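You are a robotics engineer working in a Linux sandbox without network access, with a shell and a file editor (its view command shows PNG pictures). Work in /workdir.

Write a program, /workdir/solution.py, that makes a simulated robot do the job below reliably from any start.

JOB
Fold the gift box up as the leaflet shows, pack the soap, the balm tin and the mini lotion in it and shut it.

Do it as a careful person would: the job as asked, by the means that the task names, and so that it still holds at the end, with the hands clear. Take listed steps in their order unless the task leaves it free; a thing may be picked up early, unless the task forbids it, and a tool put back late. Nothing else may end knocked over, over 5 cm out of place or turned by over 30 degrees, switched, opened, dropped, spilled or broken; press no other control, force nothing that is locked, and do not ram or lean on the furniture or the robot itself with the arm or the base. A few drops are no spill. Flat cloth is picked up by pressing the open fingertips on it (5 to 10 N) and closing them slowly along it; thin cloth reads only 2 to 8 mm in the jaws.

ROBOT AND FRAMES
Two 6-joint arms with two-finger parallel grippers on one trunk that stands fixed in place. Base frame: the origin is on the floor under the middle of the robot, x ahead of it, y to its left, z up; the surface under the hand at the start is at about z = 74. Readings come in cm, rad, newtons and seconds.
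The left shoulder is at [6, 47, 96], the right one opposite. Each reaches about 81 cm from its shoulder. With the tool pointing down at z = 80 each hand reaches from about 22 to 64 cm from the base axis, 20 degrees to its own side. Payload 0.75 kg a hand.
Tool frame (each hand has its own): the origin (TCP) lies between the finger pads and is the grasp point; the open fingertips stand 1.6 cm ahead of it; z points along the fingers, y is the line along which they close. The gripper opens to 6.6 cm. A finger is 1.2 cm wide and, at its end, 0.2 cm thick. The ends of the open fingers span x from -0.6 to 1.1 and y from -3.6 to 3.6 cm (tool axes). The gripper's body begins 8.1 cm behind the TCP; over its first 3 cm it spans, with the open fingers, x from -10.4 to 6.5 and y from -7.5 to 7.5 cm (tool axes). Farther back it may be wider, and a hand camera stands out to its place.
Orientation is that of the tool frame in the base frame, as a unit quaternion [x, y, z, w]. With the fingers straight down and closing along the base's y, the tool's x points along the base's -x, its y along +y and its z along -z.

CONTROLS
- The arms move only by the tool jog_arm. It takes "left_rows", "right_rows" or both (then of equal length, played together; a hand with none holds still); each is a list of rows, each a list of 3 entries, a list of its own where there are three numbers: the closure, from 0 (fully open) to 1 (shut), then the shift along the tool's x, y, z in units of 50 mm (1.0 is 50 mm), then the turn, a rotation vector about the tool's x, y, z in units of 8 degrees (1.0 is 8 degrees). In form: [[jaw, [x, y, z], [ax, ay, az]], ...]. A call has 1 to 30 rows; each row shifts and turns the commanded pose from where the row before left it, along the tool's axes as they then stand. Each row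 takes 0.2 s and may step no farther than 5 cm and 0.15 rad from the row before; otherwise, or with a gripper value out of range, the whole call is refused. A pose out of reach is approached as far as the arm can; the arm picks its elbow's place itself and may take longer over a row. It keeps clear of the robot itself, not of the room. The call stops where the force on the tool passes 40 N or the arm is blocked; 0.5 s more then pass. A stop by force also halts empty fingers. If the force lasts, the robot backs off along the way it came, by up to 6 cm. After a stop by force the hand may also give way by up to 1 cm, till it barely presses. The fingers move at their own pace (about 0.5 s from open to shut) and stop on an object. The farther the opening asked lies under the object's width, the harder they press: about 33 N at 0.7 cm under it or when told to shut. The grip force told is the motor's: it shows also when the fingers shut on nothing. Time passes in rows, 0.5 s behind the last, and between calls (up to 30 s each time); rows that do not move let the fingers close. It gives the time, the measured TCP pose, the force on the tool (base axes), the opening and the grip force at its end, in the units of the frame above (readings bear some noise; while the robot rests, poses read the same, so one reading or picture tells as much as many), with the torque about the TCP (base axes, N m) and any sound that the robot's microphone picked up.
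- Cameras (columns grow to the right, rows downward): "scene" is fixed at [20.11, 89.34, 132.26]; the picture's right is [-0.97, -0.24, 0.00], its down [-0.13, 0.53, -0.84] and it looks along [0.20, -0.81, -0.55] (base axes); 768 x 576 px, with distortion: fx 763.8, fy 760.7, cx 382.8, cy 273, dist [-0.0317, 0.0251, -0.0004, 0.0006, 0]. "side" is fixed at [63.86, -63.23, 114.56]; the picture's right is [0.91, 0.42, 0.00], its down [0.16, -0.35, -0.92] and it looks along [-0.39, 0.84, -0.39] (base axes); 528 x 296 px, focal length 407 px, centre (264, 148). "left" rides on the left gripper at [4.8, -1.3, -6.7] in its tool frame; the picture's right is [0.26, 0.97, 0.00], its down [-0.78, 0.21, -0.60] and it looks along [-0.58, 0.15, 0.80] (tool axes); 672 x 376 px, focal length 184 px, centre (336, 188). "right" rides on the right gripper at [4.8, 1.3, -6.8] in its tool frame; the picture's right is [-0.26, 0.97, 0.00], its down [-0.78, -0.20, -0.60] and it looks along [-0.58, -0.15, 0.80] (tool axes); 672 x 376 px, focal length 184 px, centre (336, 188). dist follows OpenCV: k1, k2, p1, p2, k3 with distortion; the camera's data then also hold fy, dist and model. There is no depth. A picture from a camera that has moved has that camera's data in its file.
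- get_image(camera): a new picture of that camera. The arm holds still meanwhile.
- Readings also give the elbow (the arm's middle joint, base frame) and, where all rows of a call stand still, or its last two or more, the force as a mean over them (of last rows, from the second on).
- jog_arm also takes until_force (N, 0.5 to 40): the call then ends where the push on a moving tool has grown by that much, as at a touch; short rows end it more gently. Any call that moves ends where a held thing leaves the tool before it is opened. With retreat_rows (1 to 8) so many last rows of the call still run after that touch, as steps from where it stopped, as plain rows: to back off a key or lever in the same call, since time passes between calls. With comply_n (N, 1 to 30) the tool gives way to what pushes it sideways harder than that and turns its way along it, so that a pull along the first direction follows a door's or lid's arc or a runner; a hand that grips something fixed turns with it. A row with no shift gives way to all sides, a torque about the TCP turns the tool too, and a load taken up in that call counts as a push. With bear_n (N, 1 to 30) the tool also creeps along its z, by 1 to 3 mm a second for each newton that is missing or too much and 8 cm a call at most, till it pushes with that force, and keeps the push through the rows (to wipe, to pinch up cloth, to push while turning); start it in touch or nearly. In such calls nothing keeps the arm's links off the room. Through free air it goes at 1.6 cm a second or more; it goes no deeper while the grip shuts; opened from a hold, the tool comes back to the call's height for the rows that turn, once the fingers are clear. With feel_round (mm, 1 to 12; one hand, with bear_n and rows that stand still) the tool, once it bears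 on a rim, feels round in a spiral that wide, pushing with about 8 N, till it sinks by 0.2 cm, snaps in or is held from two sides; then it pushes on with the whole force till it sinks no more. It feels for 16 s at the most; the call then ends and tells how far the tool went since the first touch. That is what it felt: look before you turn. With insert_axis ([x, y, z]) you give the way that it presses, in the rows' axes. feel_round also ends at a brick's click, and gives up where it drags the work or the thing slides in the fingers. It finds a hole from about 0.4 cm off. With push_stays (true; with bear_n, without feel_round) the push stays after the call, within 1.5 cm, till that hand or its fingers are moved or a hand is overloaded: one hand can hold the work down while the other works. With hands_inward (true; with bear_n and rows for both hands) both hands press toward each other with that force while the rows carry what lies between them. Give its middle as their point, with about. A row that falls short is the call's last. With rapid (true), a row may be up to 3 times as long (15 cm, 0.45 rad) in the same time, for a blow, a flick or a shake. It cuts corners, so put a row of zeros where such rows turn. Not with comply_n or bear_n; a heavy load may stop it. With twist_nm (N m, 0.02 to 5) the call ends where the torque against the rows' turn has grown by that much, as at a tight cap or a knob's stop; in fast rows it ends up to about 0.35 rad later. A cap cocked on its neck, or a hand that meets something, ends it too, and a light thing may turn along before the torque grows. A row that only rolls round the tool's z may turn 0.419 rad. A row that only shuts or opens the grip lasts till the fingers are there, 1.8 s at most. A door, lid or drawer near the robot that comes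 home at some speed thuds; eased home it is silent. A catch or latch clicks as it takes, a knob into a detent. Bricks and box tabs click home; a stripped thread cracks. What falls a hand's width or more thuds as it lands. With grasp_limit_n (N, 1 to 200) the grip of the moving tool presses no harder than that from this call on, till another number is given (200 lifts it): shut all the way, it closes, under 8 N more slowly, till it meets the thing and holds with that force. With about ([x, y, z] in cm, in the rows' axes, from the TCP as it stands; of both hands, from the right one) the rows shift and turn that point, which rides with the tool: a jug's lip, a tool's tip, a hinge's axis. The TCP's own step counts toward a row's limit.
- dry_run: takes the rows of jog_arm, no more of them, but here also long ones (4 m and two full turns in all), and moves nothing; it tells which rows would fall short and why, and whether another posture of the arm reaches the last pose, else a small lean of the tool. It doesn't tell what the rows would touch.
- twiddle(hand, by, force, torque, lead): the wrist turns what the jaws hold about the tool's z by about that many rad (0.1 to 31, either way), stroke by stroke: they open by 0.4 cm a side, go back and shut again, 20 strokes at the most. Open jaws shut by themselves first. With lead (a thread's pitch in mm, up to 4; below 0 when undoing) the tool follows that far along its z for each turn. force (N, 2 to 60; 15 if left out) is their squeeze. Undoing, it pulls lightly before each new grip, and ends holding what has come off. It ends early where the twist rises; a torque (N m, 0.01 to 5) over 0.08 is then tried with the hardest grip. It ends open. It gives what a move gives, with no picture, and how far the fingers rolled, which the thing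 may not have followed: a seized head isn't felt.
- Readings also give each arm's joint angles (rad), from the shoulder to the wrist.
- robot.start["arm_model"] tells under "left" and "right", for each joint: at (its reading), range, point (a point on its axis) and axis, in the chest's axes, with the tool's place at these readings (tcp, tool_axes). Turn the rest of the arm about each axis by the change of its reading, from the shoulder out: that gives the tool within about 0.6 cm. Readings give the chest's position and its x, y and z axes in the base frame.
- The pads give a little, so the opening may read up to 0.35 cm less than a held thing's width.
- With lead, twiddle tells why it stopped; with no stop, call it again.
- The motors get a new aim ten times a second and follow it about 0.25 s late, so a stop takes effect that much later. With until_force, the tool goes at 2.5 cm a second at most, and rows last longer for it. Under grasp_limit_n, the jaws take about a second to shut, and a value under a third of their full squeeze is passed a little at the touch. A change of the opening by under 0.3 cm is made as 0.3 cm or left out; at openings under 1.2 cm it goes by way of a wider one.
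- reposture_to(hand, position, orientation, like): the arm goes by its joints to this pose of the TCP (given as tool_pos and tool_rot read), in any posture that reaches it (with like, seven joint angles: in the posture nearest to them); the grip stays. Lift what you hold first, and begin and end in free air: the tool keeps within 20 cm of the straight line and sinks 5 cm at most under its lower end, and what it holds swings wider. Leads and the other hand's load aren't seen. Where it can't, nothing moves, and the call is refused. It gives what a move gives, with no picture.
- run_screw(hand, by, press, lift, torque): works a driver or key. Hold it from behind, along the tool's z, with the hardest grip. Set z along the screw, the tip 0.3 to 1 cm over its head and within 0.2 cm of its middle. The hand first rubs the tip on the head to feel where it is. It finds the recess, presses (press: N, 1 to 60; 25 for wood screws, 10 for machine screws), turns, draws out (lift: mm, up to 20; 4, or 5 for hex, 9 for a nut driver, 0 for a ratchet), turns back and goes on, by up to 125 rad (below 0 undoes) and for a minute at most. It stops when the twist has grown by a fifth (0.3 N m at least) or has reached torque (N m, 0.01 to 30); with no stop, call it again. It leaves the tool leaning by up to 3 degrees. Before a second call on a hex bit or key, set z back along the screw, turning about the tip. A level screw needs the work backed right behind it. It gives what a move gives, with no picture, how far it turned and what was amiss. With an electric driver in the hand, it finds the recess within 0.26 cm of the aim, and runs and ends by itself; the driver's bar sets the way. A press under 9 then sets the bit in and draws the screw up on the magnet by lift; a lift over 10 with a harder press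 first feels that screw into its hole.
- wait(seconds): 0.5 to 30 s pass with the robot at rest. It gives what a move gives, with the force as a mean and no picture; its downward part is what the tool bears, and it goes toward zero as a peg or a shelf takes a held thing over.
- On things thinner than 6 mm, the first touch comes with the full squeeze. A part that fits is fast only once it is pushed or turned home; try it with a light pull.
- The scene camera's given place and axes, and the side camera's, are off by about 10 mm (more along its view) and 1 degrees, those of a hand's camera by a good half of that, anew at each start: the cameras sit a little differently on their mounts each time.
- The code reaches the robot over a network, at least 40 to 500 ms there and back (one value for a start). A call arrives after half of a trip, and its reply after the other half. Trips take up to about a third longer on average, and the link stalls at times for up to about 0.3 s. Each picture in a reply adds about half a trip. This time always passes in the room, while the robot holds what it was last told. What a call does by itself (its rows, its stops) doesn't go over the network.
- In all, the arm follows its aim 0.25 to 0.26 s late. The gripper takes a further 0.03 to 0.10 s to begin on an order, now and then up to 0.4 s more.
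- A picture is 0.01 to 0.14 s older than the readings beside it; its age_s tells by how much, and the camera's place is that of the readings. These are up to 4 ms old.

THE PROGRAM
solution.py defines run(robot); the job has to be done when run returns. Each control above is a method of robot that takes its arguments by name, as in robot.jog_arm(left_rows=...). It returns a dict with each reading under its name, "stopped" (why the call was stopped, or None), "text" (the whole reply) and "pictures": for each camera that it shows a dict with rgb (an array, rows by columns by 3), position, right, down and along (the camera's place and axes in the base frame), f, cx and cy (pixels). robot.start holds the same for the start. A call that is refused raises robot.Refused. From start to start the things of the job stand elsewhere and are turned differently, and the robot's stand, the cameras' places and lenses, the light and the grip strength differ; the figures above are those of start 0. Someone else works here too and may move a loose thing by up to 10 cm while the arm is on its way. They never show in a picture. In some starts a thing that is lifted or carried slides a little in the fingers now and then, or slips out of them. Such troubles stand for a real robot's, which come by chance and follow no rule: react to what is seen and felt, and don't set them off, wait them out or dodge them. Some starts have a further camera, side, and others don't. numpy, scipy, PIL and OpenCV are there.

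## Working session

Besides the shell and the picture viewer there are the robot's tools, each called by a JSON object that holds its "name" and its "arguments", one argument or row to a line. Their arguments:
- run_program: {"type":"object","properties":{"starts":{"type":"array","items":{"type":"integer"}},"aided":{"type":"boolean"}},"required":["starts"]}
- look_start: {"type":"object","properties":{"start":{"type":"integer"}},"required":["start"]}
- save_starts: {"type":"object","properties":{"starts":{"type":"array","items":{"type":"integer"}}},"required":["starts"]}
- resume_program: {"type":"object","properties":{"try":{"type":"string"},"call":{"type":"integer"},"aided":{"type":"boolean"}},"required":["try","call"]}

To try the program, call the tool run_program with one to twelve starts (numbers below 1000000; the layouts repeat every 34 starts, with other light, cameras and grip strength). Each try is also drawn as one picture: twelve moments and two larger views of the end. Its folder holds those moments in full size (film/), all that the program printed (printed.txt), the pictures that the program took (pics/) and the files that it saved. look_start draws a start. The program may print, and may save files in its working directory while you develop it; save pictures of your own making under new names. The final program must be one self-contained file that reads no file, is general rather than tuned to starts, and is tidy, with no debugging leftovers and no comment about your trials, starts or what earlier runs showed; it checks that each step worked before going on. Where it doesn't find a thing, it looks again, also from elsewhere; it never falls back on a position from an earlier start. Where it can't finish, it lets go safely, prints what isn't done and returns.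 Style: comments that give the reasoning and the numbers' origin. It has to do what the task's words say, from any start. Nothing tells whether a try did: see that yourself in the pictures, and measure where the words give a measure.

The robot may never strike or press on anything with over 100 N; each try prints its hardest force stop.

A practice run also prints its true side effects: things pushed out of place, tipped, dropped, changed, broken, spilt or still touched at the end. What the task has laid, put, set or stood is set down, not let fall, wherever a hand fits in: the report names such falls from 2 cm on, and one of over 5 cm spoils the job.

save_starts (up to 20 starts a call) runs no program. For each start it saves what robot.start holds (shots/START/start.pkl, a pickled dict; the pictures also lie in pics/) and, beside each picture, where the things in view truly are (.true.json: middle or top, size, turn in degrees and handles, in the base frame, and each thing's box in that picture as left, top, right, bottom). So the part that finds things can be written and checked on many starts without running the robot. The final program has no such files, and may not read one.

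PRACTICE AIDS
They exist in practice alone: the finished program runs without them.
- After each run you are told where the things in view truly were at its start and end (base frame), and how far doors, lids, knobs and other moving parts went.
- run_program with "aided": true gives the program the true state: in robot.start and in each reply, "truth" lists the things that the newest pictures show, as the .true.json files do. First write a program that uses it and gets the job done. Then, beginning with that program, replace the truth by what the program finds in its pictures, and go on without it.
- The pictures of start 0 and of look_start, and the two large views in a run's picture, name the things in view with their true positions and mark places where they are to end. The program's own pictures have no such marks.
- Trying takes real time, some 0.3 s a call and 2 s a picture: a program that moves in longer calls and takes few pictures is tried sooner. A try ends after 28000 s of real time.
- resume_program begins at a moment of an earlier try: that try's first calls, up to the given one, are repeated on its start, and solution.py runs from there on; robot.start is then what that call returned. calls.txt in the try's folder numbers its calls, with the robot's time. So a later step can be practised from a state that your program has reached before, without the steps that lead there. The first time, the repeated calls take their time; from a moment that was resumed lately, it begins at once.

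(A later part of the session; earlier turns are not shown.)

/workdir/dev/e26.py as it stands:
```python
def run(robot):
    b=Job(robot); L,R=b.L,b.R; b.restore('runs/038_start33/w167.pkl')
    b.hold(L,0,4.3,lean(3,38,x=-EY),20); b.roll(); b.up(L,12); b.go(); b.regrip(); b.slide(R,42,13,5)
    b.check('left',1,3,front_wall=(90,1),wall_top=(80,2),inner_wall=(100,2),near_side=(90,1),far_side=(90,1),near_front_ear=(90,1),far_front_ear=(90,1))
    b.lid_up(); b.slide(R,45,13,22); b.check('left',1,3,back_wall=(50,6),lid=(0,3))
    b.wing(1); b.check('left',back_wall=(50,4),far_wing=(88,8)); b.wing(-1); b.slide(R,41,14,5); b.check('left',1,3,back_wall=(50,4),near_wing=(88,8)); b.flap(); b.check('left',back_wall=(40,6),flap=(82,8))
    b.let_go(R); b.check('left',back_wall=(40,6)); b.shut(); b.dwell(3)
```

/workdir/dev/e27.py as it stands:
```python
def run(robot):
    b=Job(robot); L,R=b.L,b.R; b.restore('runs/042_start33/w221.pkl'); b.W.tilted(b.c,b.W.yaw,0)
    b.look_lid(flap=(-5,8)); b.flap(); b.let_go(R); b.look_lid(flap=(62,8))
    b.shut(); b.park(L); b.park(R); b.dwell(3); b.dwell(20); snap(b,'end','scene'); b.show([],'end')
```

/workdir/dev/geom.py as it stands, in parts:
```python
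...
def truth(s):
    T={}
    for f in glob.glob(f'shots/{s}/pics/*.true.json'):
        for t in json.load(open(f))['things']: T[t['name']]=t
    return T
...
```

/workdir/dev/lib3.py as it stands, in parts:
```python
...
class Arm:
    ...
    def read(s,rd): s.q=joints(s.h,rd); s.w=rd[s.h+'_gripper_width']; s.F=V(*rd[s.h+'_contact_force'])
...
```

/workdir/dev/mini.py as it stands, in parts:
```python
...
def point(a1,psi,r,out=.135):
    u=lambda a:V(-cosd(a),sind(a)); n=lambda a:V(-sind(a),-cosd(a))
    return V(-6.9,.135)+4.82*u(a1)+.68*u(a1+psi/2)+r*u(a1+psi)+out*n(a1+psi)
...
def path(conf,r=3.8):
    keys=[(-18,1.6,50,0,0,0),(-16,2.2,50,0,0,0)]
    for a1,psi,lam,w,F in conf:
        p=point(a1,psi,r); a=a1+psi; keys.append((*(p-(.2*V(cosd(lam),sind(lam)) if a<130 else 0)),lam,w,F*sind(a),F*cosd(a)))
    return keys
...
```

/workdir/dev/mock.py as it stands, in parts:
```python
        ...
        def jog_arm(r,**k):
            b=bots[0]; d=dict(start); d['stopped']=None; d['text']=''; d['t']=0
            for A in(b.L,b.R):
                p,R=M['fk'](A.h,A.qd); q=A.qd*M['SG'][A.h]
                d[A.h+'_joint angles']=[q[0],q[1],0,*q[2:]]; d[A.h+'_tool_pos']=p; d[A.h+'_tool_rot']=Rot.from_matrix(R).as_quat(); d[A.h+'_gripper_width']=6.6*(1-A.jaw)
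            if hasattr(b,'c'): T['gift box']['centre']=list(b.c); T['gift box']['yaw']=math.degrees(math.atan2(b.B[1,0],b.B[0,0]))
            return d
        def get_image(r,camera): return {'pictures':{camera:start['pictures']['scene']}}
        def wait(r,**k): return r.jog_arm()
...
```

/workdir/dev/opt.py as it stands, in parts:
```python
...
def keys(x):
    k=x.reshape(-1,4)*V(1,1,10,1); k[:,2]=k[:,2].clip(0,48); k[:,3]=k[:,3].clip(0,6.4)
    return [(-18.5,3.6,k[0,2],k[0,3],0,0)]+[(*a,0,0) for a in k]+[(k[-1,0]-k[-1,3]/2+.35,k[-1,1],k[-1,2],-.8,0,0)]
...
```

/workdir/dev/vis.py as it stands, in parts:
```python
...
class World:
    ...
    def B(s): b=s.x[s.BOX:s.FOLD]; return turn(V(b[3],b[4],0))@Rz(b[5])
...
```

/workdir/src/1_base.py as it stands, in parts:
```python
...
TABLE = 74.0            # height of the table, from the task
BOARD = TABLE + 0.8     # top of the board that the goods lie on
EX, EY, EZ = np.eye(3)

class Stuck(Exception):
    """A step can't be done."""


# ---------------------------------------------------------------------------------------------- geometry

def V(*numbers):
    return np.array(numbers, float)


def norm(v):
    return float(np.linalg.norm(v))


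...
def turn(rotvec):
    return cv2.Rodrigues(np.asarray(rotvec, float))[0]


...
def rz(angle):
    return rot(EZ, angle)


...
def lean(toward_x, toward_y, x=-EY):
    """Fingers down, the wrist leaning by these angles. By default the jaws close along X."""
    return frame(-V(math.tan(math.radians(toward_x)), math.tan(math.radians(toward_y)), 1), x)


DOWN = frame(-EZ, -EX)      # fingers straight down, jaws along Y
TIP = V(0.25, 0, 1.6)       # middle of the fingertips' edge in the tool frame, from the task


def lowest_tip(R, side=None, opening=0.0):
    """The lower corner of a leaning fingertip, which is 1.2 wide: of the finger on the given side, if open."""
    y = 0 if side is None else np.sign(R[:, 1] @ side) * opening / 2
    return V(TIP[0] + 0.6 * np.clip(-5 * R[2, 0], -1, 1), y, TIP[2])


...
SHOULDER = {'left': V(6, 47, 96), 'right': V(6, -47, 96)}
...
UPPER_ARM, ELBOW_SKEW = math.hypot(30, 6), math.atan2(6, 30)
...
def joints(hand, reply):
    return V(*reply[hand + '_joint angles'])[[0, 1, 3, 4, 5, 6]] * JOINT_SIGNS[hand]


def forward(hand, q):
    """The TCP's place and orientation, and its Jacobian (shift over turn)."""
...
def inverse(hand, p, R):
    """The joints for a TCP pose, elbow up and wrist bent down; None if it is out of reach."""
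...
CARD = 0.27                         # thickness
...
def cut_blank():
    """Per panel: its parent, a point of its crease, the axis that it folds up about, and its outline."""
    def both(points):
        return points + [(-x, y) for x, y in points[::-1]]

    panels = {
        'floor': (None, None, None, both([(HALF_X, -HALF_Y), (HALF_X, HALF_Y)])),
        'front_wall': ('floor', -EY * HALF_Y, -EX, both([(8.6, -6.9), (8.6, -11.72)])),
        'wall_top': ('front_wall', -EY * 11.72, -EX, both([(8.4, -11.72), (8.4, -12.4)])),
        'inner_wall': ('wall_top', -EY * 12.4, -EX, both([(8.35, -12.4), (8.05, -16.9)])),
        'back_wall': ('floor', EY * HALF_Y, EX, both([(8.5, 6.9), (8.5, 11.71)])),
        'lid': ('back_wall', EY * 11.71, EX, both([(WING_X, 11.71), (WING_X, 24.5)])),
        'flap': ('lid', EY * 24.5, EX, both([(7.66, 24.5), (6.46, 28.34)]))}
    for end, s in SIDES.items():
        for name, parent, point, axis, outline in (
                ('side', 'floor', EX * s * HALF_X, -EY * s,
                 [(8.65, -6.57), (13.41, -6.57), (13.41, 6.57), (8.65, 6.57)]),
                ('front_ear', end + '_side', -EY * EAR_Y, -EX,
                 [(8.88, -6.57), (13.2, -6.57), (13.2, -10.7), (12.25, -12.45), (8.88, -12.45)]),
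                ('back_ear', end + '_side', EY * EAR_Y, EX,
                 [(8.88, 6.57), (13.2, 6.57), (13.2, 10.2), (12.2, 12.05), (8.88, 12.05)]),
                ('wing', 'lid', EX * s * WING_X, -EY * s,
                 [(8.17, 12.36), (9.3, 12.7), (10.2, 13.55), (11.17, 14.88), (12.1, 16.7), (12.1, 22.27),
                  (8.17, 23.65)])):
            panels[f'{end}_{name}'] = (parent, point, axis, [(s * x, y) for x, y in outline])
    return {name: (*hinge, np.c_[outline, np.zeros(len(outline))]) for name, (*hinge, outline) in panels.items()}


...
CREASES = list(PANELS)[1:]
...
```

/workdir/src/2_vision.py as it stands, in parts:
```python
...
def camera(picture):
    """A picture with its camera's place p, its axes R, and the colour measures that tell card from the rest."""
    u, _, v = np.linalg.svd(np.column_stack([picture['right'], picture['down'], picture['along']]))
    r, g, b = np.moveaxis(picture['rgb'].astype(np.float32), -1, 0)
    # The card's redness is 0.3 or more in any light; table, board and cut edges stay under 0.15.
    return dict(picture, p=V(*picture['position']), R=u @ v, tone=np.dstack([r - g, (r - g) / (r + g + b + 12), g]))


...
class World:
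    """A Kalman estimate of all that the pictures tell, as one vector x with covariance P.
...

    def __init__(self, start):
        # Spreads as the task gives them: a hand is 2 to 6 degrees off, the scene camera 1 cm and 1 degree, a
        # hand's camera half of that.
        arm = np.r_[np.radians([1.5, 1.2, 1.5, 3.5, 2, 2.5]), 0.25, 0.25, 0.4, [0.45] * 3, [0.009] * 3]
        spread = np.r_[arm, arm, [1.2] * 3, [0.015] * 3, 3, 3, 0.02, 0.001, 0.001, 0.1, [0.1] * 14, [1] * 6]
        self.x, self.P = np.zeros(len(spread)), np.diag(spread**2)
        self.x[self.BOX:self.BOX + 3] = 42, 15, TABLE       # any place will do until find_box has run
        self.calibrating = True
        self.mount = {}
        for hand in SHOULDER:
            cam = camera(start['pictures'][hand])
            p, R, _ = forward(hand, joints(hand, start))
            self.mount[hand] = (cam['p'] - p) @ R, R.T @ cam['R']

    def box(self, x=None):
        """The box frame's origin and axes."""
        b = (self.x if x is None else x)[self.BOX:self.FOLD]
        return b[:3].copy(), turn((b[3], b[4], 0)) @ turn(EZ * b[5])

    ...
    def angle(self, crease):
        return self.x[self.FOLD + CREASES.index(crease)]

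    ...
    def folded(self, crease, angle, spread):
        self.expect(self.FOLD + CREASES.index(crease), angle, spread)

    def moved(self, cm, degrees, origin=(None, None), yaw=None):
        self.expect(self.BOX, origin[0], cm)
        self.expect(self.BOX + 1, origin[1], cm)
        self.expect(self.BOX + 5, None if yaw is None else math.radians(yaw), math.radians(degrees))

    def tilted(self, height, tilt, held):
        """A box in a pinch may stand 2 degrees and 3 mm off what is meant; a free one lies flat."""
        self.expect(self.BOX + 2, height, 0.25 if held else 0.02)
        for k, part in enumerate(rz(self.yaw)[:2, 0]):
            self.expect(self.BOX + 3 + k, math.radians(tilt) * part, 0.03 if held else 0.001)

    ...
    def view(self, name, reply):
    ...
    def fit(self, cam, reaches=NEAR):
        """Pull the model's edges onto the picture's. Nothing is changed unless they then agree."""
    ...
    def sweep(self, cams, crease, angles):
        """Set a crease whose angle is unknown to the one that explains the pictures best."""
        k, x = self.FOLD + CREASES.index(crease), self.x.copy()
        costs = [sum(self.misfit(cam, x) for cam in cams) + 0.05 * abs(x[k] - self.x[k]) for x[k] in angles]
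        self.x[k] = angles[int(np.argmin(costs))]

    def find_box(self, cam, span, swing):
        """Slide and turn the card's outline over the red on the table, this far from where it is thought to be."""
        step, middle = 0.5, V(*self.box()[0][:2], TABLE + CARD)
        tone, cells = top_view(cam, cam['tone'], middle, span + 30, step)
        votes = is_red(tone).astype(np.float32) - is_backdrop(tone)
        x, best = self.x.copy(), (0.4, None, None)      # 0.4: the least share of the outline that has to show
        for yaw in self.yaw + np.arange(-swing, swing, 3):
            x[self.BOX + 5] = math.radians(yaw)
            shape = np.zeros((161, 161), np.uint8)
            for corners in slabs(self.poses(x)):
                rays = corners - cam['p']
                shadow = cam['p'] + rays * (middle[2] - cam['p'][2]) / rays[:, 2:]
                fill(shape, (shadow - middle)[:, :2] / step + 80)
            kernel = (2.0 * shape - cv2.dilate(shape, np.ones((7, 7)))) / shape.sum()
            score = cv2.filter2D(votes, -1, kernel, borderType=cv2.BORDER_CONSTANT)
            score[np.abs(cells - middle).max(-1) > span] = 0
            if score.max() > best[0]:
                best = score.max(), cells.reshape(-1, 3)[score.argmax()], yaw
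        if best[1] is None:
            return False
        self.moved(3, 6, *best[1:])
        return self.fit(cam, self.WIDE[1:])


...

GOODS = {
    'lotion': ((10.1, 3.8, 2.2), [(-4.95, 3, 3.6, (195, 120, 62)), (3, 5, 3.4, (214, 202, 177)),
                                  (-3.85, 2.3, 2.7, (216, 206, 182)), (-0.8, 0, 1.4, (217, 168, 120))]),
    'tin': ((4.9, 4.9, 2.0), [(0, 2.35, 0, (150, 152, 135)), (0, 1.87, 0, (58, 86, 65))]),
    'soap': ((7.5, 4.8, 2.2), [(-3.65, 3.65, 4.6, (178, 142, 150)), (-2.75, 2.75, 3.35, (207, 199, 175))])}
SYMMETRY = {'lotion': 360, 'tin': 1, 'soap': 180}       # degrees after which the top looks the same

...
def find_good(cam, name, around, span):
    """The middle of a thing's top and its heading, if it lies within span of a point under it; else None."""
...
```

```bash
cd /workdir; mkdir -p dev/t; cat > dev/t/v1.py <<'EOF'
import sys,pickle,time,numpy as np; sys.path.insert(0,'dev')
from geom import truth
exec(open('src/1_base.py').read()+open('src/2_vision.py').read())
np.set_printoptions(precision=2,suppress=True,linewidth=200)
for s in range(34):
    st=pickle.load(open(f'shots/{s}/start.pkl','rb')); T=truth(s); W=World(st); t=time.time()
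    ok=W.find_box(W.view('scene',st),35,180); t1=time.time()-t
    b=T['gift box']; e0=np.r_[W.box()[0][:2]-b['centre'][:2],W.yaw-b['yaw']]
    oks=[W.fit(W.view(h,st),W.WIDE) for h in('left','right')]
    e=np.r_[W.box()[0][:2]-b['centre'][:2],W.yaw-b['yaw']]; out=''; t=time.time()
    cam=W.view('scene',st)
    for n,tn in(('lotion','mini lotion'),('tin','balm tin'),('soap','soap')):
        f=find_good(cam,n,V(45,-17,BOARD),28)
        out+=f' {n} '+('-' if f is None else f"{norm(f[0][:2]-T[tn]['centre'][:2]):.1f}" if tn in T else '?')
    print(s,ok,e0,oks,e,out,f'{t1:.1f}s {time.time()-t:.1f}s')
EOF
python3 dev/t/v1.py
```

```text
mkdir: cannot create directory ‘dev/t’: File exists
bash: dev/t/v1.py: Not a directory
python3.13: can't open file '/workdir/dev/t/v1.py': [Errno 20] Not a directory
```

```bash
cd /workdir; mkdir -p tests; cat > tests/v1.py <<'EOF'
import sys,pickle,time,numpy as np; sys.path.insert(0,'dev')
from geom import truth
exec(open('src/1_base.py').read()+open('src/2_vision.py').read())
np.set_printoptions(precision=2,suppress=True,linewidth=200)
for s in range(34):
    st=pickle.load(open(f'shots/{s}/start.pkl','rb')); T=truth(s); W=World(st); t=time.time()
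    ok=W.find_box(W.view('scene',st),35,180); t1=time.time()-t
    b=T['gift box']; e0=np.r_[W.box()[0][:2]-b['centre'][:2],W.yaw-b['yaw']]
    oks=[W.fit(W.view(h,st),W.WIDE) for h in('left','right')]
    e=np.r_[W.box()[0][:2]-b['centre'][:2],W.yaw-b['yaw']]; out=''; t=time.time()
    cam=W.view('scene',st)
    for n,tn in(('lotion','mini lotion'),('tin','balm tin'),('soap','soap')):
        f=find_good(cam,n,V(45,-17,BOARD),28)
        out+=f' {n} '+('-' if f is None else f"{norm(f[0][:2]-T[tn]['centre'][:2]):.1f}" if tn in T else '?')
    print(s,ok,e0,oks,e,out,f'{t1:.1f}s {time.time()-t:.1f}s')
EOF
python3 tests/v1.py
```

```text
0 True [0.07 0.5  0.42] [True, True] [-0.01 -0.01  0.47]  lotion 0.5 tin 0.3 soap - 1.4s 3.3s
1 True [0.96 1.49 0.75] [True, True] [0.06 0.12 0.54]  lotion 0.6 tin 0.6 soap 0.7 1.4s 2.6s
2 True [ 1.95 -0.36 -0.32] [True, True] [ 1.01 -0.24 -0.37]  lotion - tin 1.0 soap 0.8 1.4s 3.4s
3 True [0.57 1.99 0.03] [True, True] [0.31 0.04 0.35]  lotion 1.2 tin 0.5 soap 0.5 1.2s 3.1s
4 True [-1.39 -0.16  0.23] [True, True] [-0.13 -0.24 -0.27]  lotion 0.4 tin 0.0 soap 0.0 1.4s 3.3s
5 True [-0.14 -0.71  0.37] [True, True] [ 0.57 -0.2   0.37]  lotion 0.4 tin - soap - 1.5s 3.4s
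6 True [ 0.15 -0.78 -0.33] [True, True] [-0.39 -0.19  0.02]  lotion 0.5 tin 0.2 soap 0.1 1.6s 3.3s
7 True [-0.01  0.6   0.79] [True, True] [-0.12 -0.49  0.63]  lotion 0.7 tin 0.2 soap 0.3 1.3s 3.8s
8 True [ 1.07 -0.13 -0.41] [True, True] [-0.52 -0.09 -0.85]  lotion 1.3 tin 0.7 soap 0.9 1.2s 3.0s
9 True [-0.98 -2.24  1.33] [True, True] [-0.16 -0.66  0.36]  lotion 0.7 tin - soap 0.4 1.1s 2.6s
10 True [-0.62 -0.88  1.07] [True, True] [-0.51 -0.55  1.16]  lotion - tin - soap - 1.2s 3.0s
11 True [0.52 0.8  0.62] [True, True] [ 0.14 -0.03  0.52]  lotion 0.5 tin 0.4 soap 0.4 1.1s 2.5s
12 True [ 1.15 -0.01 -0.18] [True, True] [ 0.46 -0.04  0.12]  lotion 0.1 tin 0.2 soap 0.2 1.2s 2.9s
13 True [ 0.86 -0.19  0.54] [True, True] [ 0.47 -0.51  0.29]  lotion 0.5 tin 0.5 soap 0.5 1.2s 2.9s
14 True [-2.4   1.04  0.69] [True, True] [-0.61 -0.01  0.17]  lotion 0.6 tin - soap 0.5 1.2s 3.5s
15 True [ 0.18 -0.46 -1.09] [True, True] [ 0.09 -0.37 -0.61]  lotion 0.7 tin 0.2 soap 0.1 1.4s 3.5s
16 True [0.49 0.85 0.83] [True, True] [ 0.18 -0.41  0.79]  lotion - tin 0.5 soap 0.2 1.4s 3.1s
17 True [-1.73 -1.04  0.28] [True, True] [-0.83 -0.22  0.45]  lotion 0.6 tin 0.2 soap 0.2 1.1s 3.2s
18 True [-0.93 -0.84 -0.8 ] [True, True] [-0.27 -0.62 -0.39]  lotion - tin - soap - 1.5s 3.7s
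19 True [ 1.01 -0.28  0.7 ] [True, True] [ 0.63 -0.71  0.47]  lotion 1.0 tin 1.0 soap 0.8 1.1s 2.5s
20 True [-1.12 -0.71 -0.42] [True, True] [-1.21 -1.14 -0.99]  lotion - tin 1.8 soap 1.7 1.0s 2.7s
21 True [-0.58  0.28 -0.24] [True, True] [ 0.01 -0.91 -0.32]  lotion 0.8 tin - soap - 1.4s 3.4s
22 True [0.83 0.84 0.18] [True, True] [ 1.16 -0.76  0.07]  lotion 1.0 tin 1.3 soap - 1.4s 2.8s
23 True [-0.54 -0.61 -0.44] [True, True] [ 0.24 -0.09 -0.06]  lotion 0.7 tin 0.3 soap 0.4 1.1s 3.1s
24 True [-0.3  -0.56 -1.11] [True, True] [-0.07 -0.8  -1.02]  lotion 0.8 tin 0.8 soap 0.9 1.4s 3.4s
25 True [0.17 1.78 0.21] [True, False] [-0.79  0.32 -0.21]  lotion 1.4 tin 1.0 soap 1.3 1.5s 2.8s
26 True [-0.63  1.86  0.02] [True, True] [-0.59  0.29  0.19]  lotion 1.2 tin 0.6 soap 0.7 1.1s 2.5s
27 True [ 0.55 -0.49  0.24] [True, True] [ 0.47 -0.51  0.45]  lotion 0.7 tin 0.9 soap 1.0 1.1s 2.7s
28 True [-0.5   0.29  0.69] [True, True] [-0.16 -0.1   0.37]  lotion 0.8 tin 0.2 soap 0.2 1.3s 3.7s
29 True [ 1.21 -0.8  -0.8 ] [True, False] [ 0.18 -0.82 -0.48]  lotion 0.7 tin 0.5 soap - 1.5s 2.9s
30 True [-0.49  0.4   0.36] [True, True] [-0.58 -0.25  0.29]  lotion 0.3 tin 0.4 soap 0.5 1.1s 2.6s
31 True [ 0.99 -1.14  0.49] [True, True] [-0.4  -0.27 -0.15]  lotion 0.5 tin 0.2 soap 0.3 1.2s 3.0s
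32 True [-0.28  0.6  -0.44] [True, True] [-0.18 -0.69 -0.15]  lotion 0.3 tin 0.5 soap 0.4 1.5s 3.2s
33 True [-1.39  0.08  0.32] [True, True] [ 0.26 -0.46 -0.37]  lotion 0.3 tin 0.3 soap 0.4 1.4s 3.3s
```

```bash
cd /workdir; cat > tests/v2.py <<'EOF'
import sys,pickle,time,numpy as np; sys.path.insert(0,'dev')
exec(open('src/1_base.py').read()+open('src/2_vision.py').read())
np.set_printoptions(precision=1,suppress=True,linewidth=200)
st=pickle.load(open('shots/33/start.pkl','rb')); x,P,mount,tun,arms,t0,T=pickle.load(open('runs/042_start33/w221.pkl','rb'))
shots=pickle.load(open('runs/043_start33/shots.pkl','rb'))
tr=dict(front_wall=90,wall_top=80,inner_wall=100,back_wall=36,lid=4,flap=-10,far_side=90,far_front_ear=90,far_back_ear=86,far_wing=86,near_side=90,near_front_ear=90,near_back_ear=86,near_wing=88)
for cam,r,TT in shots:
    W=World(st); W.x[:42]=x[:42]; W.calibrating=False
    for n in CREASES: W.folded(n,tr[n],1)
    W.moved(1,3); W.tilted(74,0,True)
    W.folded('back_wall',44,6); W.folded('lid',0,5); W.folded('flap',-3,8); W.folded('far_wing',80,8); W.folded('near_wing',80,8)
    c=W.view(cam,r); t=time.time(); W.sweep([c],'back_wall',range(18,71,4)); s0=W.angle('back_wall'); ok=W.fit(c)
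    b=TT['gift box']
    print(cam,ok,s0,V(*[W.angle(n) for n in('back_wall','lid','flap','far_wing','near_wing')]),np.r_[W.box()[0][:2]-b['centre'][:2]+t0[:2],W.yaw-b['yaw']],np.sqrt(np.diag(W.P))[[42+CREASES.index(n) for n in('back_wall','lid','flap','far_wing','near_wing')]],f'{time.time()-t:.1f}')
print({k:round(v['now']) for k,v in TT.items() if 'now' in v})
EOF
python3 tests/v2.py
```

```text
left True 38.0 [ 36.5  -0.4 -12.2  87.4  88.5] [-0.2 -0.   0.3] [1.2 1.4 1.8 3.4 1. ] 0.2
left True 38.0 [ 34.9   0.7 -10.1  85.8  89. ] [-0.1 -0.1 -0.4] [1.2 1.5 1.3 3.9 2.3] 0.1
left True 34.0 [34.4  0.4 -8.3 84.3 86.5] [0.1 0.1 0.3] [1.4 1.8 3.8 1.4 0.5] 0.2
left True 34.0 [35.2 -0.2 -9.1 84.6 84.9] [-0.3  0.1 -0.1] [1.4 2.  1.8 1.6 1.7] 0.2
left True 34.0 [34.5  1.1 -9.6 87.7 86.5] [-0.1  0.2  0.2] [1.2 1.6 1.9 0.9 2.6] 0.2
left True 38.0 [ 37.7  -1.9 -10.2  79.9  87.2] [-0.1  0.1  0.1] [1.9 2.6 2.8 6.  0.9] 0.2
scene True 38.0 [36.1 -0.2 -8.5 84.6 78.9] [-0.  -0.3  0.3] [2.2 2.7 2.5 0.8 0.8] 0.2
right True 38.0 [34.7  1.2 -3.  84.7 80. ] [0.1 0.1 0.5] [1.5 1.8 8.  1.8 8. ] 0.2
{'front wall': 90, 'near side': 89, 'wall top': 80, 'back wall': 36, 'near front ear': 90, 'inner wall': 100, 'near back ear': 86, 'far side': 89, 'far front ear': 90, 'far back ear': 86, 'lid': 0, 'far wing': 86, 'near wing': 88, 'flap': -10}
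```

```bash
cd /workdir; python3 - <<'EOF'
import re
s=open('src/2_vision.py').read()
old=s[s.index("    def __init__(self, start):"):s.index("    def box(self, x=None):")]
new='''    def __init__(self, start):
        self.mount = {}
        for hand in SHOULDER:
            cam = camera(start['pictures'][hand])
            p, R, _ = forward(hand, joints(hand, start))
            self.mount[hand] = (cam['p'] - p) @ R, R.T @ cam['R']
        self.forget()

    def forget(self):
        # Spreads as the task gives them: a hand is 2 to 6 degrees off, the scene camera 1 cm and 1 degree, a
        # hand's camera half of that.
        arm = np.r_[np.radians([1.5, 1.2, 1.5, 3.5, 2, 2.5]), 0.25, 0.25, 0.4, [0.45] * 3, [0.009] * 3]
        spread = np.r_[arm, arm, [1.2] * 3, [0.015] * 3, 3, 3, 0.02, 0.001, 0.001, 0.1, [0.1] * 14, [1] * 6]
        self.x, self.P = np.zeros(len(spread)), np.diag(spread**2)
        self.x[self.BOX:self.BOX + 3] = 42, 10, TABLE       # the middle of the reach, where the search begins
        self.calibrating = True

'''
s=s.replace(old,new)
s=s.replace('''        if best[1] is None:
            return False
        self.moved(3, 6, *best[1:])
        return self.fit(cam, self.WIDE[1:])
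''','''        if best[1] is not None:
            self.moved(3, 6, *best[1:])
        return best[1] is not None
''')
s=s.replace('''        self.x[k] = angles[int(np.argmin(costs))]
''','''        self.folded(crease, angles[int(np.argmin(costs))], 5)
''')
s=s.replace('''GOODS = {
    'lotion': ((10.1, 3.8, 2.2), [(-4.95, 3, 3.6, (195, 120, 62)), (3, 5, 3.4, (214, 202, 177)),
                                  (-3.85, 2.3, 2.7, (216, 206, 182)), (-0.8, 0, 1.4, (217, 168, 120))]),
    'tin': ((4.9, 4.9, 2.0), [(0, 2.35, 0, (150, 152, 135)), (0, 1.87, 0, (58, 86, 65))]),
    'soap': ((7.5, 4.8, 2.2), [(-3.65, 3.65, 4.6, (178, 142, 150)), (-2.75, 2.75, 3.35, (207, 199, 175))])}
''','''GOODS = {
    'soap': ((7.5, 4.8, 2.2), [(-3.65, 3.65, 4.6, (178, 142, 150)), (-2.75, 2.75, 3.35, (207, 199, 175))]),
    'tin': ((4.9, 4.9, 2.0), [(0, 2.35, 0, (150, 152, 135)), (0, 1.87, 0, (58, 86, 65))]),
    'lotion': ((10.1, 3.8, 2.2), [(-4.95, 3, 3.6, (195, 120, 62)), (3, 5, 3.4, (214, 202, 177)),
                                  (-3.85, 2.3, 2.7, (216, 206, 182)), (-0.8, 0, 1.4, (217, 168, 120))])}
''')
open('src/2_vision.py','w').write(s)
s=open('src/1_base.py').read()
s=s.replace('''class Stuck(Exception):
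    """A step can't be done."""
''','''class Stuck(Exception):
    """A step can't be done."""


class Bumped(Exception):
    """A move was cut short: by force, by a slip, or at the end of an arm's reach."""
''').replace('''TIP = V(0.25, 0, 1.6)       # middle of the fingertips' edge in the tool frame, from the task
''','''TIP = V(0.25, 0, 1.6)       # middle of the fingertips' edge in the tool frame, from the task
OPEN = 6.6                  # the widest opening
''')
open('src/1_base.py','w').write(s)
EOF
cat > src/3_moving.py <<'EOF'
# ------------------------------------------------------------------------------------------------ moving

class Arm:
    """Turns true poses and wished-for forces into rows for jog_arm.

    The joints are springs with friction. Each is commanded beyond its goal: by its sag, by its friction in the
    direction it last moved, by what it missed at its last rest in free air, and by the twist that makes the force.
    """
    FRICTION = V(0.0028, 0.013, 0.007, 0.0045, 0.003, 0.0055)       # rad, from the lag of the joint readings
    STIFFNESS = V(88, 250, 220, 50, 80, 15)                         # N m per rad, from their lag under load

    def __init__(self, hand, reply, world):
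        self.hand, self.world = hand, world
        self.tip, self.missed = TIP, np.zeros(6)
        self.read(reply)
        self.opening = min(self.width, OPEN)
        self.restart(sagged=True)

    def read(self, reply):
        self.q, self.width = joints(self.hand, reply), reply[self.hand + '_gripper_width']

    def restart(self, sagged):
        """Go on from where the arm is, as the robot does after a stop."""
        self.rows, self.play, self.force = [], np.zeros(6), np.zeros(3)
        self.meant, self.command = self.q.copy(), self.q + sagged * self.sag(self.q)

    def sag(self, q):
        """Gravity's share of the lag; at the shoulder it grows as the upper arm leans out."""
        return self.missed + V(0, -0.0062 - 0.028 * math.sin(q[1] + ELBOW_SKEW), -0.0065, 0, -0.003, 0)

    def errors(self):
        i = World.AT[self.hand]
        return self.world.x[i:i + 6], self.world.x[i + 6:i + 9]

    def pose(self, q):
        """The TCP's true place and orientation at these joint readings."""
        offsets, shift = self.errors()
        p, R, _ = forward(self.hand, q + offsets)
        return p + shift, R

    def solve(self, point, R, tip=TIP):
        offsets, shift = self.errors()
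        q = inverse(self.hand, point - R @ tip - shift, R)
        if q is None:
            raise Bumped(f'the {self.hand} hand falls short')
        return q - offsets

    def reaches(self, point, R):
        """With room to spare: the elbow not straight, the wrist neither straight nor near its limits."""
        q = inverse(self.hand, point - R @ TIP, R)
        return q is not None and q[1] < 1.15 and q[2] < 2.85 and 0.3 < q[4] < 2.05 and abs(q[[3, 5]]).max() < 2.8

    def aim(self, q):
        self.play = np.clip(self.play + (q - self.meant) / 0.002, -1, 1)
        _, R, J = forward(self.hand, q)
        torques = J.T @ np.r_[self.force, np.cross(R @ self.tip, self.force)] / 100
        command = q + self.sag(q) + self.FRICTION * self.play + torques / self.STIFFNESS
        (p0, R0, _), (p1, R1, _) = forward(self.hand, self.command), forward(self.hand, command)
        self.meant, self.command = q, command
        w = Rotation.from_matrix(R0.T @ R1).as_rotvec()
        n = int(max(norm(p1 - p0) / 4.9, norm(w) / 0.148)) + 1      # a row's limits are 5 cm and 0.15 rad
        self.rows += [[self.closure(), ((p1 - p0) @ R0 @ turn(w * i / n) / (5 * n)).tolist(),
                       (np.degrees(w) / (8 * n)).tolist()] for i in range(n)]

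    def closure(self):
        return float(np.clip(1 - self.opening / OPEN, 0, 1))

    def line(self, point, R, tip, force, opening=None, n=None, step=2.5):
        """Straight to the point, with the orientation, the force and the opening blended along the way."""
        p, R0 = self.pose(self.meant)
        start, force0, opening0, self.tip = p + R0 @ tip, self.force, self.opening, tip
        w = Rotation.from_matrix(R0.T @ R).as_rotvec()
        n = n or max(1, math.ceil(max(norm(point - start) / step, norm(w) / 0.13, norm(force - force0) / 5)))
        for u in np.arange(1, n + 1) / n:
            self.force = force0 + (force - force0) * u
            self.opening = opening0 if opening is None else opening0 + (opening - opening0) * u
            self.aim(self.solve(start + (point - start) * u, R0 @ turn(w * u), tip))

    def travel(self, point, R, tip=TIP, opening=None):
        """By the joints, so that the wrist never winds up, but not sinking under the straight line."""
        q0, q1 = self.meant, self.solve(point, R, tip)
        p, R0 = self.pose(q0)
        start, self.tip, self.force = p + R0 @ tip, tip, np.zeros(3)
        self.opening = self.opening if opening is None else opening
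        n = int(max(norm(point - start) / 4, abs(q1 - q0).max() / 0.14)) + 1
        for u in np.arange(1, n + 1) / n:
            q = q0 + (q1 - q0) * u
            p, R = self.pose(q)
            sunk = (start + (point - start) * u - p - R @ tip)[2]
            q[1] -= max(sunk, 0) / norm((p - SHOULDER[self.hand])[:2])
            self.aim(q)

    def settle(self):
        """At rest in free air, what is left of the error is taken off all later commands."""
        if norm(self.pose(self.q)[0] - self.pose(self.meant)[0]) < 3:
            self.missed += (self.meant - self.q) * np.where(abs(self.play) > 0.9, 1, 0.5)


class Hands:
    """Both arms and the cameras. Points, orientations and forces are in the box frame (origin, axes B)."""

    def __init__(self, robot):
        self.robot, self.world = robot, World(robot.start)
        self.left, self.right = self.arms = [Arm(hand, robot.start, self.world) for hand in SHOULDER]
        self.origin, self.B = self.world.box()
        self.pinching = None        # the arm that has the box by a wall

    def base(self, point):
        return self.origin + self.B @ point

    def at(self, arm, tip=None, measured=False):
        """Where a point of the tool is meant to be once the queued rows have run, or where it is now."""
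        p, R = arm.pose(arm.q if measured else arm.meant)
        return (p + R @ (arm.tip if tip is None else tip) - self.origin) @ self.B

    def attitude(self, arm):
        return self.B.T @ arm.pose(arm.meant)[1]

    def to(self, arm, point=None, R=None, tip=None, force=(0, 0, 0), **how):
        """Queue a straight move; what is left out stays as it is, but for the force."""
        tip = arm.tip if tip is None else tip
        arm.line(self.base(self.at(arm, tip) if point is None else point),
                 self.B @ (self.attitude(arm) if R is None else R), tip, self.B @ force, **how)

    def go(self, settle=False):
        """Play the queued rows of both arms together, and return the words of the replies."""
        moving, text = [arm for arm in self.arms if arm.rows], ''
        while any(arm.rows for arm in moving):
            n = min(30, max(len(arm.rows) for arm in moving))
            rows = {arm.hand + '_rows': (arm.rows + n * [[arm.closure(), [0, 0, 0], [0, 0, 0]]])[:n] for arm in moving}
            reply = self.robot.jog_arm(**rows)
            text += reply['text']
            for arm in self.arms:
                arm.read(reply)
                del arm.rows[:n]
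            why = reply['stopped'] or ''
            if why or 'out of reach' in text:
                for arm in self.arms:       # a stop by force ends the push of a resting arm, too
                    if 'force' in why or why and arm in moving or arm.hand + ' hand out of reach' in text:
                        arm.restart(sagged='left the tool' in text)
                raise Bumped(why or 'out of reach')
        for arm in moving * settle:
            arm.settle()
        return text

    def up(self, arm, z=9):
        """Queue a lift to the height z; a push is eased off first, else the finger would drag the card."""
        if arm.force.any():
            self.to(arm, tip=TIP)
            self.to(arm, self.at(arm) + EZ * 0.4, n=2)
        x, y, now = self.at(arm, TIP)
        self.to(arm, (x, y, max(z, now)), tip=TIP)

    def over(self, arm, point, R, tip=TIP, opening=None, z=9):
        """Go to a point from above, by way of the height z; the last 1.5 cm with the error just measured."""
        self.up(arm, z)
        x, y, _ = self.at(arm, TIP)
        if arm is self.left and x * point[0] < -9 and min(y, point[1]) < 4:
            arm.travel(self.base((0, 6, z)), self.B @ R, tip, opening)      # round the right hand
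        arm.travel(self.base((*point[:2], max(z, point[2] + 1.5))), self.B @ R, tip, opening)
        for above in (1.5, 0):
            self.to(arm, point + EZ * above)
            self.go(settle=True)

    def hold(self, arm, x, y, R, force):
        """Press the card on the table with the shut fingers, unless they do so already."""
        if not arm.force.any() or norm(self.at(arm)[:2] - (x, y)) > 1.5:
            self.over(arm, (x, y, 1.1), R, lowest_tip(R), 0)
            self.to(arm, (x, y, CARD), force=-EZ * force)
            self.go()

    def release(self, arm, opening=2.6, z=9):
        """Queue: open the fingers a little and draw them out along their own length."""
        self.to(arm, opening=max(opening, arm.opening), n=3)
        self.to(arm, self.at(arm) - 5 * self.attitude(arm)[:, 2])
        self.up(arm, z)
        if arm is self.pinching:
            self.pinching = None
            self.world.tilted(TABLE, 0, held=False)
            self.origin, self.B = self.world.box()

    def park(self, arm, z=12):
        """Up and aside, out of the other hand's way and the scene camera's view of the box."""
        self.up(arm, z)
        arm.travel(V(32, 40 if arm is self.left else -22, 98), DOWN)
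        self.go(settle=True)

    def let_go(self):
        """After a mishap: the left hand, which works on top, leaves first."""
        for arm in self.arms:
            for _ in range(2):
                try:
                    arm.read(self.robot.wait(seconds=0.5))
                    arm.rows, arm.meant = [], arm.q
                    if self.at(arm, TIP)[2] < 20:
                        self.release(arm, min(arm.width + 1.5, OPEN), z=20 if arm is self.left else 12)
                    self.go()
                    break
                except Bumped:
                    continue

    # ---------------------------------------------------------------------------------------------- looking

    def picture(self, name):
        return self.world.view(name, self.robot.get_image(camera=name))

    def overlook(self, x=0):
        """The left hand high over the box, from where it sees all of it."""
        self.up(self.left, 22)
        self.left.travel(self.origin + rz(self.world.yaw) @ V(x, 12, 25), rz(self.world.yaw) @ lean(0, 22), TIP, OPEN)
        self.go(settle=True)

    def look(self, cm=0.5, degrees=2, **doubts):
        """Fit the model to new pictures, given how far the box may have moved and the range of each worked crease.

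        If nothing fits, the box may have been moved by someone: the hands clear the view and it is searched for.
        """
        world = self.world
        for aside in (None, 0, -8, 6):
            if aside is not None:
                self.let_go()
                self.park(self.right)
                self.overlook(aside)
            cams, fitted = [self.picture('scene'), self.picture('left')], False
            world.moved(cm, degrees)
            wide = aside is not None and any(world.find_box(cam, 15, 45) for cam in cams) or cm > 1
            for cam in cams:
                for crease, (low, high) in doubts.items():
                    world.sweep(cams, crease, np.arange(low, high + 1, 6.0))
                fitted |= world.fit(cam, world.WIDE[1:] if wide and not fitted else world.NEAR)
            if fitted:
                self.origin, self.B = world.box()
                return
        raise Stuck('the box is not to be seen')

    # Fingertip places, leans and headings that spread over the postures used later, clear of all that is on the table.
    SURVEY = {
        'left': [(40, 20, 90, 0, 0, 180), (44, 16, 82, 10, 25, 270), (32, 14, 84, -7, 36, 270),
                 (34, 20, 81, 0, 30, 180), (38, 30, 84, 0, 20, 90), (48, 18, 84, -15, -10, 20),
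                 (42, 32, 82, 15, -10, 90), (48, 24, 82, -20, 0, 180)],
        'right': [(36, 0, 90, 0, -15, 180), (40, 8, 82, -25, -30, 200), (38, 10, 82, -15, -42, 270),
                  (42, 6, 86, -5, -40, 270), (30, 4, 81, 12, -25, 270), (36, 6, 84, -15, -25, 100),
                  (40, 4, 84, -30, -10, 180), (32, 8, 82, 0, -35, 180)]}

    def calibrate(self, arm):
        """Look at the flat blank from each survey pose, and tell whether most of the pictures fitted."""
        good = 0
        for x, y, z, lean_x, lean_y, heading in self.SURVEY[arm.hand]:
            arm.travel(V(x, y, z), lean(lean_x, lean_y, rz(heading) @ EX), TIP, OPEN)
            self.go(settle=True)
            good += self.world.fit(self.picture(arm.hand), World.WIDE[0 if good < 3 else 3:])
        self.park(arm)
        return good >= 6

    def survey(self):
        """Find the blank and learn the errors of arms and cameras; anew if it hasn't lain still meanwhile."""
        world = self.world
        self.park(self.right)
        self.park(self.left)
        for first in ('scene', 'scene', 'left', 'scene'):
            world.forget()
            cam = self.picture(first)
            if not (world.find_box(cam, 35, 180) and world.fit(cam, World.WIDE[1:])):
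                continue
            self.origin, self.B = world.box()
            if all(self.calibrate(arm) for arm in self.arms) and world.fit(self.picture('scene')):
                world.calibrating = False
                self.origin, self.B = world.box()
                return
        raise Stuck('the blank is not to be seen')


EOF
python3 - <<'EOF'
import pickle
for s in range(0,34,3):
    st=pickle.load(open(f'/workdir/shots/{s}/start.pkl','rb')); print(s,st.get('chest position'),st['left_tool_pos'],st['right_tool_pos'],st['pictures']['scene']['position'])
print(st.keys())
EOF
```

```text
0 [-0.02, -0.0, 96.01] [37.62, 24.77, 99.91] [33.37, -11.26, 98.02] [ 20.11  89.34 132.26]
3 [0.01, -0.01, 95.99] [40.59, 25.7, 104.33] [34.58, -6.29, 99.04] [ 81.44  93.73 182.74]
6 [-0.0, 0.0, 96.01] [41.93, 21.56, 97.21] [31.24, -16.52, 107.18] [ 14.79 -91.38 156.18]
9 [0.01, -0.01, 96.0] [35.43, 22.26, 102.14] [27.29, -9.59, 106.44] [ 68.27 -47.67 147.04]
12 [0.01, 0.0, 95.99] [34.16, 8.92, 103.73] [32.83, -12.86, 101.06] [ 13.21 -37.97 157.82]
15 [0.02, -0.0, 96.0] [28.36, 5.62, 104.93] [36.17, -30.03, 102.31] [ 57.72  66.04 147.19]
18 [-0.01, -0.01, 96.0] [32.97, 12.78, 101.43] [31.7, -15.55, 102.19] [-11.22 116.31 194.31]
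21 [-0.02, 0.01, 96.01] [32.92, 13.05, 103.27] [33.82, -9.69, 102.89] [  6.72  72.   153.82]
24 [-0.01, 0.0, 96.0] [26.99, 10.59, 106.47] [32.57, -13.52, 102.8] [ 12.07  78.04 143.28]
27 [-0.0, -0.0, 96.0] [34.25, 8.91, 103.65] [30.41, -18.0, 107.51] [ 69.31  41.62 161.4 ]
30 [-0.0, 0.01, 95.99] [33.75, 10.47, 102.63] [42.75, -29.18, 98.32] [ -3.27 -36.05 151.09]
33 [-0.01, -0.01, 96.0] [33.79, 10.05, 99.48] [31.89, -15.17, 104.66] [ 27.03 -67.03 131.62]
dict_keys(['stopped', 'text', 't', 'left_tool_pos', 'left_tool_rot', 'left_contact_force', 'left_wrist_torque', 'left_gripper_width', 'left_grip_force', 'left_joint angles', 'left_elbow', 'right_tool_pos', 'right_tool_rot', 'right_contact_force', 'right_wrist_torque', 'right_gripper_width', 'right_grip_force', 'right_joint angles', 'right_elbow', 'chest position', 'chest axes', 'pictures', 'arm_model'])
```

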